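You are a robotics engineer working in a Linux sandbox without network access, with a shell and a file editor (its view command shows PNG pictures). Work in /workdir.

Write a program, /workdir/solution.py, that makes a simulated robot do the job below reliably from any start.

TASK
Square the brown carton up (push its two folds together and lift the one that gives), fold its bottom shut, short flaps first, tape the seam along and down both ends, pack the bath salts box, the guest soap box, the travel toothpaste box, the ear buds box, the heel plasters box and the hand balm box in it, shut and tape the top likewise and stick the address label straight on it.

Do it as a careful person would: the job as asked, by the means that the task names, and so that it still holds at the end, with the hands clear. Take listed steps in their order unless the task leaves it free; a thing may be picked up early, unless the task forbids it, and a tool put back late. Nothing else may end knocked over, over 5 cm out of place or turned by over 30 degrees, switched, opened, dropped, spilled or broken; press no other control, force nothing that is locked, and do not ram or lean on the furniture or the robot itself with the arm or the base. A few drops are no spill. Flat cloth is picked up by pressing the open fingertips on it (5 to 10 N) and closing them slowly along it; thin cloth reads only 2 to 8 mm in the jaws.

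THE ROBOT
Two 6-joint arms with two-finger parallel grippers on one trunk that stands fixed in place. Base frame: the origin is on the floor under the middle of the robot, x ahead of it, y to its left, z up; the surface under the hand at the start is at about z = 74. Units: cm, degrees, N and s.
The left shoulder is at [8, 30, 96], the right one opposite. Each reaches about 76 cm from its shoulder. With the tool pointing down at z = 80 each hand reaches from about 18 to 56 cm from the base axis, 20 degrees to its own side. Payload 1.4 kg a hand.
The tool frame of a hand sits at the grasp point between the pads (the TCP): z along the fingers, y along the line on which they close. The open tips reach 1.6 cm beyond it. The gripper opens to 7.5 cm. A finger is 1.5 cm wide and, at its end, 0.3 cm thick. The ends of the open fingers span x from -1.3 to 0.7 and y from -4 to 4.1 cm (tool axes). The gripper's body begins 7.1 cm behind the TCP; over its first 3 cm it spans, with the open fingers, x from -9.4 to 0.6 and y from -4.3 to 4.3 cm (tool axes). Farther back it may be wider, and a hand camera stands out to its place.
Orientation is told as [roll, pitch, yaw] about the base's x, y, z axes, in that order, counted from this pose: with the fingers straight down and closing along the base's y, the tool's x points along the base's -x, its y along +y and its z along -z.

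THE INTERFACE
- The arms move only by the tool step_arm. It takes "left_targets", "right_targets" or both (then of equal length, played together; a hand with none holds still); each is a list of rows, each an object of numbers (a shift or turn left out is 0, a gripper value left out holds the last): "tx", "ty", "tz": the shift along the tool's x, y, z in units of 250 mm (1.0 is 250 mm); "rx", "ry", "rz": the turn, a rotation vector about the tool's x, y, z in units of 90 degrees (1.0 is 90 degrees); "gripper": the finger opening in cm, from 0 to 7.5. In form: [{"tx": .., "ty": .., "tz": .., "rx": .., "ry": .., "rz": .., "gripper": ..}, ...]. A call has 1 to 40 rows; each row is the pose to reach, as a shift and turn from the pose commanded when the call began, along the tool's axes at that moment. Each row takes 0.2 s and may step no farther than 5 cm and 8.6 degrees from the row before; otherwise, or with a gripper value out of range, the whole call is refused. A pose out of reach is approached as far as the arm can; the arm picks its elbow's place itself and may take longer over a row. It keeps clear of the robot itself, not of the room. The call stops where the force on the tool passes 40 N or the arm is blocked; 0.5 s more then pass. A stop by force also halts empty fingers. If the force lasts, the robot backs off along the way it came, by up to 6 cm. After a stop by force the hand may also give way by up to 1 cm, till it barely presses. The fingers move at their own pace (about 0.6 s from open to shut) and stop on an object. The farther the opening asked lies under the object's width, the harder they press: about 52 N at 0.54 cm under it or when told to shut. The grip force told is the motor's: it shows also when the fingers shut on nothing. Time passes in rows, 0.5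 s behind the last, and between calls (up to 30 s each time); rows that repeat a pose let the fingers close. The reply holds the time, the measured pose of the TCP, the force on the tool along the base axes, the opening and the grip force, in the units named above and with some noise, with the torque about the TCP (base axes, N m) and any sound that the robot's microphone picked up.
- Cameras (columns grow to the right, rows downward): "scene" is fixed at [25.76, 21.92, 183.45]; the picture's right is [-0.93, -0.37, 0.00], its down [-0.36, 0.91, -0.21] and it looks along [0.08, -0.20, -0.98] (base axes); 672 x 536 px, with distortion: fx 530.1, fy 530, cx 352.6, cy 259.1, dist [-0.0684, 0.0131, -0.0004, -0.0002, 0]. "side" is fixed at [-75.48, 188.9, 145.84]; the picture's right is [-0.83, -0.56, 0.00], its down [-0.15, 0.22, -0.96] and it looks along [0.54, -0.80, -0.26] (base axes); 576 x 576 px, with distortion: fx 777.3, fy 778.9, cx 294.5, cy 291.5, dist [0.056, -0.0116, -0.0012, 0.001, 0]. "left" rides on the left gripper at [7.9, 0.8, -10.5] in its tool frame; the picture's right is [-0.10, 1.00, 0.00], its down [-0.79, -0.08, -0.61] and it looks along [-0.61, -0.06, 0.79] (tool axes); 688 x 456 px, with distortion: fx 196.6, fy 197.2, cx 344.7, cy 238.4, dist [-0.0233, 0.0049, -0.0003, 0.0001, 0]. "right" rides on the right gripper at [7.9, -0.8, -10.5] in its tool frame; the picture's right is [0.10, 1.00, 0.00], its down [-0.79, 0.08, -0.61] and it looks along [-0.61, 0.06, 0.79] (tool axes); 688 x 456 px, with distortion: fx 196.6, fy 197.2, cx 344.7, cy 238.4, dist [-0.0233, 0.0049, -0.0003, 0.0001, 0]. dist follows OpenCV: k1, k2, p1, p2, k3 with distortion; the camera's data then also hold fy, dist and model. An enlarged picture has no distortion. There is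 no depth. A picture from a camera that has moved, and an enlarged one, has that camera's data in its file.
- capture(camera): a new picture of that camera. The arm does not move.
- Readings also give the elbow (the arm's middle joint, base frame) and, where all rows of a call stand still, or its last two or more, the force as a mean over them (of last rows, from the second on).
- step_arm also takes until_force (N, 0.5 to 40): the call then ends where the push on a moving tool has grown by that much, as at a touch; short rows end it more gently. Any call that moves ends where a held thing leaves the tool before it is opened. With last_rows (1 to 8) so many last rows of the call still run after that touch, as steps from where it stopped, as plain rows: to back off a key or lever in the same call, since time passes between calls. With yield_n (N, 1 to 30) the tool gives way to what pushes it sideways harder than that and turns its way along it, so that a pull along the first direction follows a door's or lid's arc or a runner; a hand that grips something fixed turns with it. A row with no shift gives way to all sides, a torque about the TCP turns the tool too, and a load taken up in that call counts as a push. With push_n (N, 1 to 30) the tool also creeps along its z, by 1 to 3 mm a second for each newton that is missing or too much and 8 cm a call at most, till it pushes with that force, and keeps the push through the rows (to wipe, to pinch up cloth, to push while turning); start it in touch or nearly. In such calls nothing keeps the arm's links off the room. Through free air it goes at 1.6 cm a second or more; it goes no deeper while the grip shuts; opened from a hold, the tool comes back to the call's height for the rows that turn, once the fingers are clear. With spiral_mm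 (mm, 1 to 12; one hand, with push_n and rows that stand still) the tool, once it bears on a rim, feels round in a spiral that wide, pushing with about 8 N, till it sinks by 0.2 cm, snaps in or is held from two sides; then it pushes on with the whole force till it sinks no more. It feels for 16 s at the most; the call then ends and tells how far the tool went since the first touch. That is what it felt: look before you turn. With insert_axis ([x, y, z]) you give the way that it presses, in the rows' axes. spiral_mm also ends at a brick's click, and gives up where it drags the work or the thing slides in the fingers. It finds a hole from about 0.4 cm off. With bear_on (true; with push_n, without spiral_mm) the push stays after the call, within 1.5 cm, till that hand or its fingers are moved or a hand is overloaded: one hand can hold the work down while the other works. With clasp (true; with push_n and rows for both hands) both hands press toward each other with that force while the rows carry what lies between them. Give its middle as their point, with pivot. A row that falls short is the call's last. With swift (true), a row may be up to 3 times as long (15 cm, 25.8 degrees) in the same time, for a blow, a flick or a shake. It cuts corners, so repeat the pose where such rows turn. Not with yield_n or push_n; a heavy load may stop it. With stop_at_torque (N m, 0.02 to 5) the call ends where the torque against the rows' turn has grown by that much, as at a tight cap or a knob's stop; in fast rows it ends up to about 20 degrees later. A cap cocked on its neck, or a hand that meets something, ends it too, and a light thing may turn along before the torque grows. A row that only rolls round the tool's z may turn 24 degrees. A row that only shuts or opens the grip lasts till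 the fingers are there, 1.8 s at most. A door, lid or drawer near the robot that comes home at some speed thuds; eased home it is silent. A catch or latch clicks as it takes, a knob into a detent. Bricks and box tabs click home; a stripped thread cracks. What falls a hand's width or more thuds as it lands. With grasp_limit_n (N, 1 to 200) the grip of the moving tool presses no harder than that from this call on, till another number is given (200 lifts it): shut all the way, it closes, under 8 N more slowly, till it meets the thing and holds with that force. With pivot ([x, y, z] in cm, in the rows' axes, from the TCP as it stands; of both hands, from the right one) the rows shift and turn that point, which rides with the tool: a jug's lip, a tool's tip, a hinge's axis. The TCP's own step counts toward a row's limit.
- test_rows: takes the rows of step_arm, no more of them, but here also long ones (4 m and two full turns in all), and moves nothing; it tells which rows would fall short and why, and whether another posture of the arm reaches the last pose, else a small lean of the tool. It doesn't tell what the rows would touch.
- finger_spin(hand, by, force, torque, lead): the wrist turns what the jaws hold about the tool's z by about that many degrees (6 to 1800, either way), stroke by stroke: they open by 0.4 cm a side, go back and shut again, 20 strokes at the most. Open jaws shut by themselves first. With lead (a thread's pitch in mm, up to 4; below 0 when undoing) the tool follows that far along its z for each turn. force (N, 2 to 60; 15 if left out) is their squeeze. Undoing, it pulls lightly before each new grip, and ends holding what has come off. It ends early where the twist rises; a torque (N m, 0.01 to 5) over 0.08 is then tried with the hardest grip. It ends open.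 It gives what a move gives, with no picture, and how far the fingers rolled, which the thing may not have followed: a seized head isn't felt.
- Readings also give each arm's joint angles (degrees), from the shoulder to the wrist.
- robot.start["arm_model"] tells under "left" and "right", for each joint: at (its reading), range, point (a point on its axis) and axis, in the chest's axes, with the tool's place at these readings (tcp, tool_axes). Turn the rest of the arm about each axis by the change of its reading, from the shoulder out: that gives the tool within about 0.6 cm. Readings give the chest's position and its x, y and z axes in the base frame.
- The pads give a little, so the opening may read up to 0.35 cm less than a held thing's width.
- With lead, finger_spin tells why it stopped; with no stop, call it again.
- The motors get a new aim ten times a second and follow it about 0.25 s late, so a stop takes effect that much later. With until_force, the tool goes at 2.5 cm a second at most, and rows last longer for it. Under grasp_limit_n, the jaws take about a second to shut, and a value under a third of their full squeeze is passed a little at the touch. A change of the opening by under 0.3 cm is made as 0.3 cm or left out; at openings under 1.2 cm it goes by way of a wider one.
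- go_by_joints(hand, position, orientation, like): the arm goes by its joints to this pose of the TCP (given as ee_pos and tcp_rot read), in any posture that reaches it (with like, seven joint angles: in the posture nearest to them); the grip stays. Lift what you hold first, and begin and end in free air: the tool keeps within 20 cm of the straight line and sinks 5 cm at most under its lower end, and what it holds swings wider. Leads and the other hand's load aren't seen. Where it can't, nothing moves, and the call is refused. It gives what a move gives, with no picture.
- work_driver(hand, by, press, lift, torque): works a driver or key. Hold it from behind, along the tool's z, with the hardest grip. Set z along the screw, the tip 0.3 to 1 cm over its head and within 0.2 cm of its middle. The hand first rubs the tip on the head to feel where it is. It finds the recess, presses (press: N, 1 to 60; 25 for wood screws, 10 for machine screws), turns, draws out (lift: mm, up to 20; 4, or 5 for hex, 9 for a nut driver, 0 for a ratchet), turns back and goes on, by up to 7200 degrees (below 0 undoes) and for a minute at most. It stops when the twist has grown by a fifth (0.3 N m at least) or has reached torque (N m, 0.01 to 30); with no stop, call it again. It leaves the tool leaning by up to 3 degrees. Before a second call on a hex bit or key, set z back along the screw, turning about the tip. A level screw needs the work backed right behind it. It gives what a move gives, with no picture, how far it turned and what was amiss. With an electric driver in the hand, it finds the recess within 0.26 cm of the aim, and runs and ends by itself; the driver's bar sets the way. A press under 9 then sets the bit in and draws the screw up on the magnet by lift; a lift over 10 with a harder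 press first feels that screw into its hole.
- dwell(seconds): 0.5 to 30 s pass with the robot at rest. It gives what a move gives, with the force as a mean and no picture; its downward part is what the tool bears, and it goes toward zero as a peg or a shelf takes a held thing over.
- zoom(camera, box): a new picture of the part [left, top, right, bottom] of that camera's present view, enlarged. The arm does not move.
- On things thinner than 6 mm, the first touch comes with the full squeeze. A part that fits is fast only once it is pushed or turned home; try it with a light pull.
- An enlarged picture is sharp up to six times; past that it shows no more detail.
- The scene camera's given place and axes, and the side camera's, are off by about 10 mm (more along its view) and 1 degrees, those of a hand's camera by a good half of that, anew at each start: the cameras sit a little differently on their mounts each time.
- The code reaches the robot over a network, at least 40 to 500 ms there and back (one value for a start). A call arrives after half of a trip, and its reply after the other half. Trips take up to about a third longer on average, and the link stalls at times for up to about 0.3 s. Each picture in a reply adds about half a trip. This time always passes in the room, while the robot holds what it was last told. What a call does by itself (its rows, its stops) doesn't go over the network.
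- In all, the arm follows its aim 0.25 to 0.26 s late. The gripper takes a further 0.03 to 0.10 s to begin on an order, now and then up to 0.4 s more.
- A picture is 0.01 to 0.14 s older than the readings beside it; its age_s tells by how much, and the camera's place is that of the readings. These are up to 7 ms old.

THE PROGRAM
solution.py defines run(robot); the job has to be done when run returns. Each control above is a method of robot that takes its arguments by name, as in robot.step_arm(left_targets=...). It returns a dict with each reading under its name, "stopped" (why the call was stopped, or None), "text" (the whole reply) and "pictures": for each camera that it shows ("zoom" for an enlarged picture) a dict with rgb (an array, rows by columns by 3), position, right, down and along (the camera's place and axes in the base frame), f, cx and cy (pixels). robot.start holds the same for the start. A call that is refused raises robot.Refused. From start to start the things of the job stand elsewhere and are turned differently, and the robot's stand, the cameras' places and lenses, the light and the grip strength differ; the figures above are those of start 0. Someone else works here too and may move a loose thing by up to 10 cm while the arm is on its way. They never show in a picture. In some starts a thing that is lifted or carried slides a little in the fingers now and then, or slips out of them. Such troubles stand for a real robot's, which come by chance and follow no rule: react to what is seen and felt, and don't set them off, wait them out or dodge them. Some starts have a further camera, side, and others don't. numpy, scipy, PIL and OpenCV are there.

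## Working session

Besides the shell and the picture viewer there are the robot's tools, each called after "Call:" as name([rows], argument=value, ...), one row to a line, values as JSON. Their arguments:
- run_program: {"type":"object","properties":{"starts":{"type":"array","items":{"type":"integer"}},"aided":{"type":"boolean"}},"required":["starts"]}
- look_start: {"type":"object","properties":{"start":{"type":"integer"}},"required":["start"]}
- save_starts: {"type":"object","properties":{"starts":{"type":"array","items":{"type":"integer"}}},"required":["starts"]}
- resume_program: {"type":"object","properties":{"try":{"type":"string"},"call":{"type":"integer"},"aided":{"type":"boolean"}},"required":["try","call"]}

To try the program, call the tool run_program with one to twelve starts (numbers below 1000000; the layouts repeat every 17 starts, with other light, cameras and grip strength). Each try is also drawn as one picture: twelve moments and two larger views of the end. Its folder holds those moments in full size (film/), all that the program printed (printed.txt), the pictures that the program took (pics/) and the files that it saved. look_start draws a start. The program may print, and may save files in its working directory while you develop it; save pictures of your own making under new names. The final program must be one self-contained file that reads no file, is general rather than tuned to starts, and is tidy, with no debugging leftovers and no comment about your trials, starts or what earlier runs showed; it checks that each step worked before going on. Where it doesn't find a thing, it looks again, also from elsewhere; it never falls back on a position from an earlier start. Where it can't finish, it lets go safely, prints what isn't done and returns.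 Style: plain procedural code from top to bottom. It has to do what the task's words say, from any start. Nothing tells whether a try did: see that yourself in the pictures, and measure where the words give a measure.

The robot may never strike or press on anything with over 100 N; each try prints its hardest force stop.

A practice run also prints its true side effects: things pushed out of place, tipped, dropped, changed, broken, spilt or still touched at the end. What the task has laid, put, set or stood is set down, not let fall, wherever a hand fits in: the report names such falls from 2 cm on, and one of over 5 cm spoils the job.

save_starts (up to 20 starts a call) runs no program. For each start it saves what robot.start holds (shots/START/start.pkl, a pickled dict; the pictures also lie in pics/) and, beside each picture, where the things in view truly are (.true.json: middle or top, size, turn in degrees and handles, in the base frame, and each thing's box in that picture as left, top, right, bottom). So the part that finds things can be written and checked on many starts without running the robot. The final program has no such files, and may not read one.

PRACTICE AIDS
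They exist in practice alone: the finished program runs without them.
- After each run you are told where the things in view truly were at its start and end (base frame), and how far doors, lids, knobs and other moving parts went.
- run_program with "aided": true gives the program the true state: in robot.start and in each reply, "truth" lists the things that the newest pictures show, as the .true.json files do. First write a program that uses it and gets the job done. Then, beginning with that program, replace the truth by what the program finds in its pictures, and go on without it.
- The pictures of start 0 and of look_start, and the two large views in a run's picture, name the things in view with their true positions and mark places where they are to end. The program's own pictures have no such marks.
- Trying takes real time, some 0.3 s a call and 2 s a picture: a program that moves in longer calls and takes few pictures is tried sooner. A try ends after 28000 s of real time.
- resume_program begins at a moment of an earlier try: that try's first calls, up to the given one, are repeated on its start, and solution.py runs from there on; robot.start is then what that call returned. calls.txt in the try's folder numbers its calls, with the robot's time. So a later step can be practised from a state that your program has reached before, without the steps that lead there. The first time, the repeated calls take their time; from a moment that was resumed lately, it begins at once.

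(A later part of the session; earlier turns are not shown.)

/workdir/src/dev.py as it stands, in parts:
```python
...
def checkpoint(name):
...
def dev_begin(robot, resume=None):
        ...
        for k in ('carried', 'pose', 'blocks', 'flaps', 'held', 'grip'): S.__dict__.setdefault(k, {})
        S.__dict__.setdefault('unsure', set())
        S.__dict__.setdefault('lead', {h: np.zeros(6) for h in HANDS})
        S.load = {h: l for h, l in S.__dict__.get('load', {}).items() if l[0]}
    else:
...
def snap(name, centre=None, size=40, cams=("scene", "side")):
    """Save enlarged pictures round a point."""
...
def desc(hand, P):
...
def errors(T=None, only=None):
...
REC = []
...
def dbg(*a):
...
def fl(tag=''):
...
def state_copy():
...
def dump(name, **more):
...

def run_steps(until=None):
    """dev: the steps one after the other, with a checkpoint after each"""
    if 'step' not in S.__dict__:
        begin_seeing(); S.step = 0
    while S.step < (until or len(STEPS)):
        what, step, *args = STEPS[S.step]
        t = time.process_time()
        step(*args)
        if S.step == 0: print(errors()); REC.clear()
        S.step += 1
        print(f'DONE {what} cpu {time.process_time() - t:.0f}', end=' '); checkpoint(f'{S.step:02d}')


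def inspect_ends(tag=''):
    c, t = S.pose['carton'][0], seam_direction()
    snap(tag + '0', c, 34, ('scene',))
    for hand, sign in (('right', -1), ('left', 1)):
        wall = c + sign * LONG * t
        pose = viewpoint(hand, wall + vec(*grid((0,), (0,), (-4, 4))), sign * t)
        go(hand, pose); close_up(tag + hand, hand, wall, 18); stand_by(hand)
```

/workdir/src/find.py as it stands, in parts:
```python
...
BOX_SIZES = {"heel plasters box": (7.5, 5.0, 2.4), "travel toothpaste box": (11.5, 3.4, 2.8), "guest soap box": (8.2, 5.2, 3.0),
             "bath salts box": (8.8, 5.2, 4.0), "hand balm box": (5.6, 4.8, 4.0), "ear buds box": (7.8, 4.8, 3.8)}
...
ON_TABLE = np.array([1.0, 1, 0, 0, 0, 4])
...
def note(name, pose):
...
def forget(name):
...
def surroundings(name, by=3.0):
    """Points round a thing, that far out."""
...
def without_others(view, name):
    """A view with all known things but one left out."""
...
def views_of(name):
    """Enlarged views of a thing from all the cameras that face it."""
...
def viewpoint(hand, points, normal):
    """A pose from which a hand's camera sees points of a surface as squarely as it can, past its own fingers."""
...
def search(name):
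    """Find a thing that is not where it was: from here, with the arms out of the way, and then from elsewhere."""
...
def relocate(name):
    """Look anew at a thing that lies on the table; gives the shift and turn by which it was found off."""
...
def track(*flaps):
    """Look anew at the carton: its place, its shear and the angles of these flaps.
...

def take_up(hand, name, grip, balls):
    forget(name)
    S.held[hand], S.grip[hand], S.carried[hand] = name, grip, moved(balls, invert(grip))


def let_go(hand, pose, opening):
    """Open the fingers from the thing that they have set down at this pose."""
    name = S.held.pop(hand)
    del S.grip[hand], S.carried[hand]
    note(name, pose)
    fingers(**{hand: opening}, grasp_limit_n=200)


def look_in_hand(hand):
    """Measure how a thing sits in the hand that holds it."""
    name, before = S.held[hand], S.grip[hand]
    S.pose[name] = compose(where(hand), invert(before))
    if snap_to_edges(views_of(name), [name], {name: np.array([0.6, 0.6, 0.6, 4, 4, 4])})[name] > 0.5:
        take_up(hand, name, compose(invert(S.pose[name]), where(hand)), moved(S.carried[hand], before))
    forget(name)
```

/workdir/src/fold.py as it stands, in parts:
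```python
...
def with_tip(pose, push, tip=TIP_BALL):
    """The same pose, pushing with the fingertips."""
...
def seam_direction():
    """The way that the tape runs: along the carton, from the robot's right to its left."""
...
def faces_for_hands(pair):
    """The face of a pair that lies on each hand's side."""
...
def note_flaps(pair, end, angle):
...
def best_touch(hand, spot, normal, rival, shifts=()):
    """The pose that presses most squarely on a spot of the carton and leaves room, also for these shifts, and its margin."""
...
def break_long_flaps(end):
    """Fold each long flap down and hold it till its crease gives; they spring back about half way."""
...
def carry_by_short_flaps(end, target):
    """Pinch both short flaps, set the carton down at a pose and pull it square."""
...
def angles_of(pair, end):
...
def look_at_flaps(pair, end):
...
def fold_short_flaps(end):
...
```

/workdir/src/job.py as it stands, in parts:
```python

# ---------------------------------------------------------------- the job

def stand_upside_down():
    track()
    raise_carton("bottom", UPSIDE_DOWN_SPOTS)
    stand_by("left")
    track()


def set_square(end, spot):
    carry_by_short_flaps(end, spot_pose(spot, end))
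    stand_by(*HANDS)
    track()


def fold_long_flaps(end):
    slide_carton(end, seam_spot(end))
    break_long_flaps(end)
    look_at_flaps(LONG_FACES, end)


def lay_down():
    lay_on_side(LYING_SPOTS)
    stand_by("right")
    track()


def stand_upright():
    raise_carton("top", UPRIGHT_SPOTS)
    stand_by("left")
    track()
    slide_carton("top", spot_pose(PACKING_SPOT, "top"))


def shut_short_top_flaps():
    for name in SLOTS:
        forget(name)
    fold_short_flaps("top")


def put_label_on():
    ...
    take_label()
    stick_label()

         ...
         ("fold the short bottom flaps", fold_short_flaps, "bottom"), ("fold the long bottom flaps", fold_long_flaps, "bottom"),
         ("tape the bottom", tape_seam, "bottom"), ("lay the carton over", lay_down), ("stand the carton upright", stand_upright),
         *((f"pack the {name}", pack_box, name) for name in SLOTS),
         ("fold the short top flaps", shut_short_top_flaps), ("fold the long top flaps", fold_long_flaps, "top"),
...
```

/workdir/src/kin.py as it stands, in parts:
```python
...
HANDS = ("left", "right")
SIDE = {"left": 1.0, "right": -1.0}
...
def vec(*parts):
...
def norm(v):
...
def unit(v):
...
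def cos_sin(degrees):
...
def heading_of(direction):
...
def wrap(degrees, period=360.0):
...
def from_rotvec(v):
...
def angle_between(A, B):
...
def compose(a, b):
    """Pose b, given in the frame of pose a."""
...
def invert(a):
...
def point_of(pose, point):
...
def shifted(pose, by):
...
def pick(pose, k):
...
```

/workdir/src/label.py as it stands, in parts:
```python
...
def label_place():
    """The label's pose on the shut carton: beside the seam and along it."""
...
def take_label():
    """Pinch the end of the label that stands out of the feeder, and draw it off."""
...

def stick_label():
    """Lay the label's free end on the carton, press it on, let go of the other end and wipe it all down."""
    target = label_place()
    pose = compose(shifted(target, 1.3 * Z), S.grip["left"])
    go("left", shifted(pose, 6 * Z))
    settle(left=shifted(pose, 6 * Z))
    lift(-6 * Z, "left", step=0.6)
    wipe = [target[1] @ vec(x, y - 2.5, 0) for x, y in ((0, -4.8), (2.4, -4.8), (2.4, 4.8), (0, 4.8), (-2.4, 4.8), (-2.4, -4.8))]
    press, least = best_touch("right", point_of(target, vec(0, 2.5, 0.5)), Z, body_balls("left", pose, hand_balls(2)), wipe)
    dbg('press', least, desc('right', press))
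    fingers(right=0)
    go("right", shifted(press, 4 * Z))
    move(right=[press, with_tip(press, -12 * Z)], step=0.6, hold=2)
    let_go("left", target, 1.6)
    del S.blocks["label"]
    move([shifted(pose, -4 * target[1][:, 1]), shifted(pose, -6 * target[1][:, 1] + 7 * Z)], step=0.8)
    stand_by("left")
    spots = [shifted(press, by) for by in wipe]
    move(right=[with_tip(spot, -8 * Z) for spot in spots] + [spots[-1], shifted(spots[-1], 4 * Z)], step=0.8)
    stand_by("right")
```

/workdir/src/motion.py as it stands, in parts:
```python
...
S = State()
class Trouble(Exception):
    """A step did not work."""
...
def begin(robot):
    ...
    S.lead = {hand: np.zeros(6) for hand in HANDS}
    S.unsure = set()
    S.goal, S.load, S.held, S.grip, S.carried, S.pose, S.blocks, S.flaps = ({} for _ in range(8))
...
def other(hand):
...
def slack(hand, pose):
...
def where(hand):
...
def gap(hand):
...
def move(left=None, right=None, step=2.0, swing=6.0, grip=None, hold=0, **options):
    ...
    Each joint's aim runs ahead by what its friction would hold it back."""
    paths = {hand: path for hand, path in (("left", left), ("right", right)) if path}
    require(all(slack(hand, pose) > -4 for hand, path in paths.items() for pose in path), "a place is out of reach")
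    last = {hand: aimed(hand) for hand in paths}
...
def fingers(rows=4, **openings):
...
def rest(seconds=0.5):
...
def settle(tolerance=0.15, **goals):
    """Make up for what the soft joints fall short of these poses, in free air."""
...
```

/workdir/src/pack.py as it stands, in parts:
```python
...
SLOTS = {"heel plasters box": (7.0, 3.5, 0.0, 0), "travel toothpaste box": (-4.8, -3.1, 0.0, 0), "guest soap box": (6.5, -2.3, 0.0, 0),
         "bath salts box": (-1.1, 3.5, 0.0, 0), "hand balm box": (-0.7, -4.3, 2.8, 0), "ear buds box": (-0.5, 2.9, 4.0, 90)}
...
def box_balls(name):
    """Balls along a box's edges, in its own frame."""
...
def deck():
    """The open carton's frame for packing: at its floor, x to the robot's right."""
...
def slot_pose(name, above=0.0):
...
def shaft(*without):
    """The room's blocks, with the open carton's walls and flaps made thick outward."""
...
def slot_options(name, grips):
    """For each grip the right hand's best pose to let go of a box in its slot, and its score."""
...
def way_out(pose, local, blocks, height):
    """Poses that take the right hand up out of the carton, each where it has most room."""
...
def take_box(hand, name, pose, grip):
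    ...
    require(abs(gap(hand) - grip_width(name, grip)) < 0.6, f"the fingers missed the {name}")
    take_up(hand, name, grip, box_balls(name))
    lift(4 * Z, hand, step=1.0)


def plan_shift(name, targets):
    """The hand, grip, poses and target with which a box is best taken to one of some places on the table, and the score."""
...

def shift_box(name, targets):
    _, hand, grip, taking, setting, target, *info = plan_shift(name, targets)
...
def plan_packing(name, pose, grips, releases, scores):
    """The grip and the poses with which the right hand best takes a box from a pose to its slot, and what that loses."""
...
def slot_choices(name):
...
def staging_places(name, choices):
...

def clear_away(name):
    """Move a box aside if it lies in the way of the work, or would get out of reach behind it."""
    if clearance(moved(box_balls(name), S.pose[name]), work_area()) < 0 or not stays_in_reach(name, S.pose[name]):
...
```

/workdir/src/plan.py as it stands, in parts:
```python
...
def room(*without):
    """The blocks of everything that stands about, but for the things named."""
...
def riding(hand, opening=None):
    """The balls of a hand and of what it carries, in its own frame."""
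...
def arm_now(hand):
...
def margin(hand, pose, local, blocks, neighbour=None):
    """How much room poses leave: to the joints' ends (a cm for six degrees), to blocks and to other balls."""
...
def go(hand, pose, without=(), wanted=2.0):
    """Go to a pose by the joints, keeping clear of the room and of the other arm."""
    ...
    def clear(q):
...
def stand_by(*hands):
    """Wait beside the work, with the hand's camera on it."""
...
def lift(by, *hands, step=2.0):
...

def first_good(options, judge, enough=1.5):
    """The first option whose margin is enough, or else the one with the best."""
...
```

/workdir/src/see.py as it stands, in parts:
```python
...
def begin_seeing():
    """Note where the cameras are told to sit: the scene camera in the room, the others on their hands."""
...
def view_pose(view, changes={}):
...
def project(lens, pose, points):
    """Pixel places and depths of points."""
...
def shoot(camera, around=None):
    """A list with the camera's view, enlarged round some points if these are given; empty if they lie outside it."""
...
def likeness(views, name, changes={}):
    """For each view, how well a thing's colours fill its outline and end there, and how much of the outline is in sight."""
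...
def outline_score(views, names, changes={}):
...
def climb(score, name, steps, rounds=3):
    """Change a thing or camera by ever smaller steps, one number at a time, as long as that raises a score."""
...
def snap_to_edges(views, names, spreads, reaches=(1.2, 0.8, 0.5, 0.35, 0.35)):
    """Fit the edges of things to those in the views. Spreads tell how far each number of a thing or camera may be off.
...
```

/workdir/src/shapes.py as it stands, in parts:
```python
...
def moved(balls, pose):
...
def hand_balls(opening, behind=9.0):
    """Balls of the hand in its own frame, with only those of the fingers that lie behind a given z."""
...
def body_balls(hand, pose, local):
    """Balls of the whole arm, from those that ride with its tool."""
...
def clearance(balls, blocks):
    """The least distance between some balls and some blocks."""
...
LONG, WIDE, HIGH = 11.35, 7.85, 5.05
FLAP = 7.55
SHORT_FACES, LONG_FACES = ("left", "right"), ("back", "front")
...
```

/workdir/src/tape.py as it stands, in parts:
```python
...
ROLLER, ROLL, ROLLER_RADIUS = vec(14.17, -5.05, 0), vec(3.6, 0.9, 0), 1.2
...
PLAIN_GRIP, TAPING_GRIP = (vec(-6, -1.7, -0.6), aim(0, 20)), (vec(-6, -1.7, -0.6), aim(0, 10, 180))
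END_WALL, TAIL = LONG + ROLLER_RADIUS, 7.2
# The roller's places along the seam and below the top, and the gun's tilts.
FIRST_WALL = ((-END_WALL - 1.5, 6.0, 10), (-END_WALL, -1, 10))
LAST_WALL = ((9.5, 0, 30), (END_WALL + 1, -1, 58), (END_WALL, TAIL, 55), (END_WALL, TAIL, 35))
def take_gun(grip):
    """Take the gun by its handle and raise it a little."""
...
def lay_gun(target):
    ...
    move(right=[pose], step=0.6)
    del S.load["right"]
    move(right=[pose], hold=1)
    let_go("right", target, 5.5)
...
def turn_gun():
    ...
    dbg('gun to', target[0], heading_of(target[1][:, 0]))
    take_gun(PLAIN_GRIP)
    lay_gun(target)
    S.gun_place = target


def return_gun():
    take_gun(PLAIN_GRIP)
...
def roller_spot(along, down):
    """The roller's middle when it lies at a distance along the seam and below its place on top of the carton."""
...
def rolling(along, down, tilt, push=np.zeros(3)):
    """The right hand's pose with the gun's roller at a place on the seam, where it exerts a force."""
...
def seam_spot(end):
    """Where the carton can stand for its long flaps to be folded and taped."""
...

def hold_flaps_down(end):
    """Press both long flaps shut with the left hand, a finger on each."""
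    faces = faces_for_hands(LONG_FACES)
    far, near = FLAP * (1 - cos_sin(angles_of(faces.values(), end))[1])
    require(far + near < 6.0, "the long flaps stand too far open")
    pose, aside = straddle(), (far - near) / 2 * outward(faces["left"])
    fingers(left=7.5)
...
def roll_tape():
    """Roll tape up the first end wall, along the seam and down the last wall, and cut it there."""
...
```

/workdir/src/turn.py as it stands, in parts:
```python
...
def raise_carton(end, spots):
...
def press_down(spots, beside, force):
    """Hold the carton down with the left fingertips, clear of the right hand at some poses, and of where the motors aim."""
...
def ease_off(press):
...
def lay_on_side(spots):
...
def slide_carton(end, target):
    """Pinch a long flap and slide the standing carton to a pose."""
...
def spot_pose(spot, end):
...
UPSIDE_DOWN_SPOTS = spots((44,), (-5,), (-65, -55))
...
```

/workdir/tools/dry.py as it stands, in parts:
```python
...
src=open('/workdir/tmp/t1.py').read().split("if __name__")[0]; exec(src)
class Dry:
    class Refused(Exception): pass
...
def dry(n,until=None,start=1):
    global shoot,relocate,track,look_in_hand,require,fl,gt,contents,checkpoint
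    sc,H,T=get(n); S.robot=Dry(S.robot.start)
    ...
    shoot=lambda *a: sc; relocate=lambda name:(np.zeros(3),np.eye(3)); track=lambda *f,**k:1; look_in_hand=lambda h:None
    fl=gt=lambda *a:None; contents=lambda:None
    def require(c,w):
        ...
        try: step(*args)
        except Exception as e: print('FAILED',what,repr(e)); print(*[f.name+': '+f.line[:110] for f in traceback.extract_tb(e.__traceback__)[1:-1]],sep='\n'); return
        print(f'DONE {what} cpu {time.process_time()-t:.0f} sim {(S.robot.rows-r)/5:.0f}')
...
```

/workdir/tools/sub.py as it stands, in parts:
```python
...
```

```bash
cd /workdir && export OMP_NUM_THREADS=1 OPENBLAS_NUM_THREADS=1 && cat > /tmp/e.py <<'EOF'
exec(open('/workdir/tools/sub.py').read())
# ---- planning: way out
redef('pack','way_out','')
sub('plan','def first_good(','''def way_out(hand, pose, local, blocks, way, far_enough):
    """Poses that take a hand out of a tight place, each where it has most room."""
    rng, path = np.random.default_rng(0), [pose[:2]]
    shifts, spins = np.cross(rng.normal(0, 0.45, (300, 3)), way), rng.normal(0, 0.055, (300, 3))
    while not far_enough(path[-1]) and len(path) < 30:
        options = path[-1][0] + 1.2 * way + shifts, from_rotvec(spins) @ path[-1][1]
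        margins = margin(hand, options, local, blocks, arm_now(other(hand)))
        path.append(pick(options, np.argmax(np.minimum(margins, 2.5) - 0.1 * norm(shifts) - norm(spins))))
    return path


def draw_back(hand):
    """Take a hand away from whatever it may touch."""
    start, local, blocks = where(hand), riding(hand), room()

    def free(pose):
        return norm(pose[0] - start[0]) > 3 and clearance(moved(local, pose), blocks) > 2.5

    paths = [way_out(hand, start, local, blocks, unit(up * Z - start[1][:, 2]), free)[:14] for up in (0.1, 1.0, 10.0)]
    best = max(paths, key=lambda path: sum(min(margin(hand, pose, local, blocks), 2.0) - 2.2 for pose in path))
    move(**{hand: list(itertools.takewhile(lambda pose: slack(hand, pose) > -3, best))}, step=1.2)


def first_good(''')
sub('motion','''    paths = {hand: path for hand, path in (("left", left), ("right", right)) if path}
    require(all(''','''    paths = {hand: path for hand, path in (("left", left), ("right", right)) if path}
    require(paths and all(''')
# ---- holding
redef('find','take_up','''
def take_up(hand, name, grip, balls):
    forget(name)
    S.held[hand], S.grip[hand], S.carried[hand] = name, grip, moved(balls, invert(grip))


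def empty_hand(hand):
    for table in (S.grip, S.carried, S.load):
        table.pop(hand, None)
    return S.held.pop(hand)
''')
redef('find','let_go','''
def let_go(hand, pose, opening):
    """Open the fingers from the thing that they have set down at this pose."""
    note(empty_hand(hand), pose)
    fingers(**{hand: opening}, grasp_limit_n=200)
''')
redef('find','look_in_hand','''
def look_in_hand(hand):
    """Measure how a thing sits in the hand that holds it."""
    name, before = S.held[hand], S.grip[hand]
    require(gap(hand) > 1.2, f"the {name} has slipped out")
    S.pose[name] = compose(where(hand), invert(before))
    views, spread = views_of(name), np.array([0.6, 0.6, 0.6, 4, 4, 4])
    fit = snap_to_edges(views, [name], {name: spread})[name]
    if fit < 0.6:
        climb(lambda changes: outline_score(views, [name], changes), name, 2 * spread)
        fit = snap_to_edges(views, [name], {name: spread})[name]
    dbg('in hand fit', 100 * fit)
    if fit > 0.5:
        S.grip[hand] = compose(invert(S.pose[name]), where(hand))
        S.carried[hand] = moved(moved(S.carried[hand], before), invert(S.grip[hand]))
    del S.pose[name]
    S.blocks.pop(name, None)
''')
# ---- packing
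redef('pack','shift_box','''
def set_box_down(hand, pose, target):
    go(hand, shifted(pose, 3 * Z))
    move(**{hand: [with_tip(pose, -1.5 * Z)]}, step=0.8, hold=1)
    let_go(hand, target, 7.0)
    lift(4 * Z, hand)
    stand_by(hand)


def shift_box(name, targets):
    _, hand, grip, taking, setting, target, *info = plan_shift(name, targets)
    dbg('shift', name, hand, np.array(info), desc(hand, taking), desc(hand, setting), target[0])
    take_box(hand, name, taking, grip)
    set_box_down(hand, setting, target)
    relocate(name)
''')
sub('pack','''    take_up(hand, name, grip, box_balls(name))
''','''    take_up(hand, name, grip, box_balls(name))
    S.taken_at = pose
''')
redef('pack','pack_box','''
def put_in_slot(name, release):
    """Lower the box that the right hand holds into its slot, also if it has slid in the fingers."""
    rim, planned = S.pose["carton"][0][2] + HIGH + FLAP, S.grip["right"]
    way_in = way_out("right", release, riding("right"), shaft(), Z, lambda pose: pose[0][2] > rim + 8)
    go("right", way_in[-1])
    look_in_hand("right")
    grip = S.grip["right"]
    if norm(grip[0] - planned[0]) > 0.7 or angle_between(grip[1], planned[1]) > 7:
        releases, scores = slot_options(name, (grip[0][None], grip[1][None]))
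        dbg('slid', grip[0] - planned[0], angle_between(grip[1], planned[1]), scores[0])
        require(scores[0] > -0.5, f"the {name} has slid in the fingers")
        release = pick(releases, 0)
        way_in = way_out("right", release, riding("right"), shaft(), Z, lambda pose: pose[0][2] > rim + 8)
    move(right=way_in[::-1], step=1.0, swing=4.0, hold=1)
    dbg(contents(name), 'hand off', where('right')[0] - release[0])
    opening = gap("right") + 0.8
    let_go("right", slot_pose(name), opening)
    dbg(contents(name))
    move(right=way_out("right", release, hand_balls(opening), shaft(name), Z, lambda pose: pose[0][2] > rim + 3)[1:], step=1.5)


def is_packed(name):
    return name in S.pose and (abs(point_of(invert(deck()), S.pose[name][0]))[:2] < (LONG, WIDE)).all()


def pack_box(name):
    if not is_packed(name):
        relocate(name)
        choices = slot_choices(name)
        if plan_packing(name, S.pose[name], *choices)[0] < 0.5:
            shift_box(name, staging_places(name, choices))
        score, grip, taking, release = plan_packing(name, S.pose[name], *choices)
        dbg('pack', name, score, choices[2][0], grip[0], desc('right', taking), desc('right', release))
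        take_box("right", name, taking, grip)
        put_in_slot(name, release)
        stand_by("right")
    track()
    dbg(contents())
    dbg(record('packed', name))
''')
sub('pack','''def clear_away(name):
''','''def clear_away(name):
''')
# ---- tape
sub('tape','LONG + ROLLER_RADIUS, 7.2','LONG + ROLLER_RADIUS, 6.3')
sub('tape','-END_WALL - 1.5, 6.0, 10','-END_WALL - 1.5, 5.3, 10')
sub('tape','''    del S.load["right"]
    move(right=[pose], hold=1)''','''    S.load.clear()
    move(right=[pose], hold=1)''')
sub('tape','''    take_gun(PLAIN_GRIP)
    lay_gun(target)
    S.gun_place = target
''','''    take_gun(PLAIN_GRIP)
    lay_gun(target)
    stand_by("right")
    relocate("gun")
    S.gun_place = target
''')
redef('tape','tape_seam','''
def tape_share(view, points):
    """At which share of some points on the strip's line a view shows the tape, which is redder than the carton beside it."""
    spots = points[:, None] + np.array([-4.2, -1.2, 1.2, 4.2])[:, None] * np.cross(Z, seam_direction())
    pixels = project(view.lens, view_pose(view), spots)[0].astype(np.float32)
    colours = np.log(cv2.remap(cv2.blur(view.rgb, (5, 5)), pixels, None, cv2.INTER_LINEAR, borderMode=cv2.BORDER_REPLICATE))
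    redness = colours[..., 0] - colours[..., 2]
    dbg('redness', (redness[:, 1:3].min(1) - redness[:, ::3].min(1))[::3] * 10)
    return np.mean(redness[:, 1:3].min(1) - redness[:, ::3].min(1) > 0.25)


def seam_is_taped():
    points = roller_spot(np.linspace(-10, 10, 15)[:, None], ROLLER_RADIUS)
    return all(tape_share(view, points) > 0.85 for view in shoot("scene", surroundings("carton")))


def end_is_taped(hand):
    """Look at the end wall on a hand's side."""
    points = roller_spot(SIDE[hand] * LONG, ROLLER_RADIUS + np.linspace(1.0, 3.4, 7)[:, None])
    around = np.vstack([points + side * np.cross(Z, seam_direction()) for side in (-4.5, 4.5)])
    go(hand, viewpoint(hand, around[::3], SIDE[hand] * seam_direction()))
    rest()
    views = shoot(hand, np.vstack([around - 3 * Z, around + 2 * Z]))
    dbg(keep('end' + hand, views))
    stand_by(hand)
    return all(tape_share(view, points) > 0.8 for view in views)


def tape_seam(end):
    take_gun(TAPING_GRIP)
    go("right", rolling(-3, -10, 20))
    look_in_hand("right")
    track()
    hold_flaps_down(end)
    roll_tape()
    stand_by("left")
    lay_gun(S.gun_place)
    stand_by("right")
    note_flaps(SHORT_FACES + LONG_FACES, end, 90.0)
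    track()
    if not seam_is_taped():
        track(*[(face, end) for face in LONG_FACES])
        raise Trouble("the tape does not cover the seam")
    require(all(map(end_is_taped, HANDS)), "the tape does not run down both ends")
''')
# ---- label
redef('label','stick_label','''
def stick_label():
    """Lay the label's free end on the carton, press it on, let go of the other end and wipe it all down."""
    target = label_place()
    pose = compose(shifted(target, 1.3 * Z), S.grip["left"])
    go("left", shifted(pose, 6 * Z))
    settle(left=shifted(pose, 6 * Z))
    lift(-6 * Z, "left", step=0.6)
    wipe = [target[1] @ vec(x, y - 2.5, 0) for x, y in ((0, 4.8), (2.4, 4.8), (2.4, -4.8), (0, -4.8), (0, 4.8), (-2.4, 4.8), (-2.4, -4.8))]
    press, least = best_touch("right", point_of(target, vec(0, 2.5, 0.5)), Z, body_balls("left", pose, hand_balls(2)), wipe)
    dbg('press', least, desc('right', press))
    fingers(right=0)
    go("right", shifted(press, 4 * Z))
    move(right=[press, with_tip(press, -12 * Z)], step=0.6, hold=2)
    let_go("left", target, 1.6)
    del S.blocks["label"]
    move([shifted(pose, -4 * target[1][:, 1]), shifted(pose, -6 * target[1][:, 1] + 7 * Z)], step=0.8)
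    spots = [shifted(press, by) for by in wipe]
    holding = press_down([roller_spot(9.5, ROLLER_RADIUS - 0.5) + side * target[1][:, 0] for side in (0, 4, -4)], spots, 20)
    move(right=[with_tip(spot, -6 * Z) for spot in [press] + spots] + [spots[-1], shifted(spots[-1], 4 * Z)], step=0.8)
    ease_off(holding)
    stand_by("right")


def check_label():
    track()
    note("label", label_place())
    fit = snap_to_edges(views_of("label"), ["label"], {"label": 2 * ON_TABLE})["label"]
    del S.blocks["label"]
    dbg('label fit', 100 * fit, angle_between(S.pose["label"][1], label_place()[1]), S.pose['label'][0] - label_place()[0])
    require(fit > 0.5 and angle_between(S.pose["label"][1], label_place()[1]) < 10, "the label does not lie straight on the carton")
''')
open('/workdir/src/job.py','w').write('''

# ---------------------------------------------------------------- the job

def keep_watch():
    """Look anew at whatever no longer seems to lie where it was."""
    view = shoot("scene")[0]
    for name in ("gun", *SLOTS):
        if name in S.pose and not is_packed(name):
            quality, in_sight = likeness([without_others(view, name)], name)[:, 0]
            if in_sight > 0.3 and quality < 0.38:
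                relocate(name)


def clear_table():
    for _ in range(2):
        keep_watch()
        for name in sorted(SLOTS, key=lambda name: -abs(S.pose[name][0][1] + 7)):
            clear_away(name)


def facing_up():
    """1 if the carton's top is up, -1 if its bottom is, 0 if it lies on a wall."""
    return round(S.pose["carton"][1][2, 2])


def stand_upside_down():
    if facing_up() == 0:
        raise_carton("bottom", UPSIDE_DOWN_SPOTS)
        stand_by("left")
        track()
    require(facing_up() == -1, "the carton does not stand on its top")


def set_square():
    carry_by_short_flaps("bottom", spot_pose(UPSIDE_DOWN_SPOTS[0], "bottom"))
    stand_by(*HANDS)
    track()
    require(abs(S.shear - 90) < 9, "the carton is not square")


def fold_long_flaps(end):
    if not shut_enough(end):
        slide_carton(end, seam_spot(end))
        break_long_flaps(end)
    look_at_flaps(LONG_FACES, end)
    require(shut_enough(end), "the long flaps stand too far open")


def turn_over():
    if facing_up() == -1:
        lay_on_side(LYING_SPOTS)
        stand_by("right")
        track()
    if facing_up() == 0:
        raise_carton("top", UPRIGHT_SPOTS)
        stand_by("left")
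        track()
    require(facing_up() == 1, "the carton does not stand upright")
    slide_carton("top", spot_pose(PACKING_SPOT, "top"))


def shut_short_top_flaps():
    for name in SLOTS:
        forget(name)
    fold_short_flaps("top")


def put_label_on():
    if "feeder" not in S.blocks:
        take_label()
    if "left" in S.held:
        stick_label()
    check_label()


STEPS = [("find the things", survey), ("lay the tape gun ready", turn_gun), ("make room", clear_table), ("square the carton up", square_up),
         ("stand the carton on its top", stand_upside_down), ("set the carton square", set_square),
         ("fold the short bottom flaps", fold_short_flaps, "bottom"), ("fold the long bottom flaps", fold_long_flaps, "bottom"),
         ("tape the bottom", tape_seam, "bottom"), ("turn the carton over", turn_over),
         *((f"pack the {name}", pack_box, name) for name in SLOTS),
         ("fold the short top flaps", shut_short_top_flaps), ("fold the long top flaps", fold_long_flaps, "top"),
         ("tape the top", tape_seam, "top"), ("stick the label on", put_label_on), ("put the tape gun back", return_gun)]


def release(hand):
    """After a mishap: note what has slipped out of a hand, let go of a pinched flap and draw the hand back."""
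    if S.held.get(hand, "label") != "label" and gap(hand) < 1.2:
        empty_hand(hand)
        fingers(**{hand: 3.0}, grasp_limit_n=200)
    elif hand not in S.held and S.now[hand + "_grip_force"] > 5 and gap(hand) > 0.1:
        fingers(**{hand: min(gap(hand) + 2.5, 7.5)}, grasp_limit_n=200)
    if clearance(moved(riding(hand), where(hand)), room()) < 2.5:
        draw_back(hand)


def put_back(hand):
    """Set what a hand holds down where it was taken from, and stand by."""
    name = S.held.get(hand)
    if name == "gun":
        lay_gun(S.former[name])
    elif name in SLOTS:
        set_box_down(hand, S.taken_at, S.former[name])
    stand_by(hand)


def take_stock():
    if "seen" in vars(S):
        track()
        for name in ("gun", *SLOTS):
            if name not in S.pose and name not in S.packed:
                search(name)
        keep_watch()


def worked(step, *details):
    try:
        step(*details)
        return True
    except Exception as trouble:
        dbg(trouble_text(trouble))
        print(f"Trouble: {trouble}")
        return False


def recover():
    for step, *details in [(rest, 1.0)] + [(step, hand) for step in (release, put_back) for hand in HANDS] + [(take_stock,)]:
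        worked(step, *details)


def attempt(step, *details):
    """Do a step; after a mishap, get the hands free, look at things anew and try again."""
    for _ in range(4):
        if worked(step, *details):
            return True
        recover()
    return False
''')
sub('job','''    for name in SLOTS:
        forget(name)
    fold_short_flaps("top")''','''    for name in SLOTS:
        forget(name)
    fold_short_flaps("top")''')
sub('job','name in S.pose and not is_packed(name)','name in S.pose and name not in S.packed')
redef('pack','is_packed','')
sub('pack','    if not is_packed(name):','    if name not in S.packed:')
sub('pack','''    dbg(contents(name))
''','''    S.packed.add(name)
    dbg(contents(name))
''')
sub('motion','    S.unsure = set()','    S.unsure, S.packed = set(), set()')
sub('tape','''def hold_flaps_down(end):
    """Press both long flaps shut with the left hand, a finger on each."""
    faces = faces_for_hands(LONG_FACES)
    far, near = FLAP * (1 - cos_sin(angles_of(faces.values(), end))[1])
    require(far + near < 6.0, "the long flaps stand too far open")
''','''def gaps_to_seam(end):
    """How far the far and the near long flap's edges are from the seam, seen from above."""
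    return FLAP * (1 - cos_sin(angles_of(faces_for_hands(LONG_FACES).values(), end))[1])


def shut_enough(end):
    return gaps_to_seam(end).sum() < 6.0


def hold_flaps_down(end):
    """Press both long flaps shut with the left hand, a finger on each."""
    faces = faces_for_hands(LONG_FACES)
    far, near = gaps_to_seam(end)
''')
# ---- dev
redef('dev','contents','''
def contents(only=None):
    D = invert(deck()); out = []
    for n in [only] if only else BOX_SIZES:
        t = (S.robot.truth if only else S.robot.union).get(n)
        if t and norm(point_of(D, np.array(t['centre']))) < 14: out.append(f"{n[:5]} {(point_of(D, np.array(t['centre'])) - point_of(D, slot_pose(n)[0])).round(1)} {wrap(t['yaw'] - heading_of(slot_pose(n)[1][:, 0]), 180):.0f} {t.get('tilt')}")
    return 'in: ' + ' | '.join(out)


def trouble_text(e):
    return 'TROUBLE ' + repr(e) + ' @ ' + ' > '.join(f'{f.name}:{f.lineno}' for f in traceback.extract_tb(e.__traceback__)[1:]) + ' ' + fl()


def keep(name, views):
    for v in views: Image.fromarray(np.clip(v.rgb - 8, 0, 255).astype(np.uint8)).save(f's_{S.robot.n:04d}_{name}.png')


def record(tag, name):
    S.robot.union = {}; REC.clear(); views_of(name); dump(tag, prior=state_copy(), thing=name)
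''')
redef('dev','run_steps','''
def run_steps(until=None):
    """dev: the steps one after the other, with a checkpoint after each"""
    if 'step' not in S.__dict__:
        begin_seeing(); S.step = 0
    while S.step < (until or len(STEPS)):
        what, step, *args = STEPS[S.step]
        t = time.process_time()
        if not attempt(step, *args):
            say('GAVE UP', what); return
        if S.step == 0: print(errors()); REC.clear()
        S.step += 1
        print(f'DONE {what} cpu {time.process_time() - t:.0f}', end=' '); checkpoint(f'{S.step:02d}')
    snap('9999', S.pose['carton'][0], 34, ('scene',))
    say('ALL DONE')


say = print


def print(*a, **k):
    with open('log.txt', 'a') as f: say(*a, **k, file=f) if 'file' not in k else say(*a, **k)
    if a and str(a[0]).startswith('Trouble'): say(S.robot.n, STEPS[S.step][0], *a)
''')
sub('dev',"        S.__dict__.setdefault('unsure', set())\n","        S.__dict__.setdefault('unsure', set()); S.__dict__.setdefault('packed', set())\n")
EOF
python3 /tmp/e.py && cat > exp/all.py <<'EOF'
def main():
    run_steps()
EOF
sed -i 's/print(\*\[f.name/say(*[f.name/; s/^class Dry:/print=say\nclass Dry:/; s/    fl=gt=lambda \*a:None; contents=lambda:None/    global record,keep,seam_is_taped,tape_share,keep_watch,check_label\n    fl=gt=contents=record=keep=keep_watch=check_label=lambda *a:None; seam_is_taped=tape_share=lambda *a:1; S.packed=set()/; s/if not c and .missed. not in w/if not c and "missed" not in w and "slipped" not in w/' tools/dry.py; (python3 tools/dry.py 0 > tmp/dry/0.txt 2>&1 & python3 tools/dry.py 16 > tmp/dry/16.txt 2>&1; wait); for n in 0 16; do grep -h "SLACK\|press" tmp/dry/$n.txt | cut -c1-150; tail -6 tmp/dry/$n.txt | cut -c1-200; done
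```

```text
225 press 0.9 (hd -80 lean 36 q [ 55.  31. -89.])
234 press 2.2 (hd 0 lean 36 q [ 44. -22. -84.])
544 press 2.4 (hd 28 lean 24 q [ 45.   0. -42.])
550 press 1.7 (hd -25 lean 72 q [-50. -33.  35.])
530 label 2.3 0.0 66.0 90.0
544 press 2.4 (hd 28 lean 24 q [ 45.   0. -42.])
550 first_good 2 1.7
550 press 1.7 (hd -25 lean 72 q [-50. -33.  35.])
DONE stick the label on cpu 9 sim 104
DONE put the tape gun back cpu 0 sim 33
214 press 1.6 (hd -97 lean 60 q [41. 56. 60.])
225 press -0.5 (hd -63 lean 48 q [ 26.  16. -64.])
235 raise (array([ 45., -15.,  74.]), -44) 1.7 (hd -94 lean 90 q [-36.  72. -89.]) (hd -44 lean 60 q [-11. -13.  -8.])
FAILED turn the carton over Trouble('the arm finds no free way')
turn_over: 
raise_carton: 
reach_in: 
go: 
```

```bash
cd /workdir && ls && wc -l src/*.py && cat src/ORDER && cat exp/all.py && ls runs | tail -5
```

```text
build.py
exp
old
pics
runs
shots
solution.py
src
start0
tmp
tools
   320 src/dev.py
   318 src/find.py
   292 src/fold.py
   137 src/job.py
   173 src/kin.py
    68 src/label.py
   211 src/motion.py
   251 src/pack.py
   176 src/plan.py
   324 src/see.py
   157 src/shapes.py
   123 src/square.py
   209 src/tape.py
   177 src/turn.py
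  2936 total
kin motion shapes plan see find fold square turn tape pack label job
def main():
    run_steps()
092_start5
093_start5
094_start5
095_start5
096_start5
```

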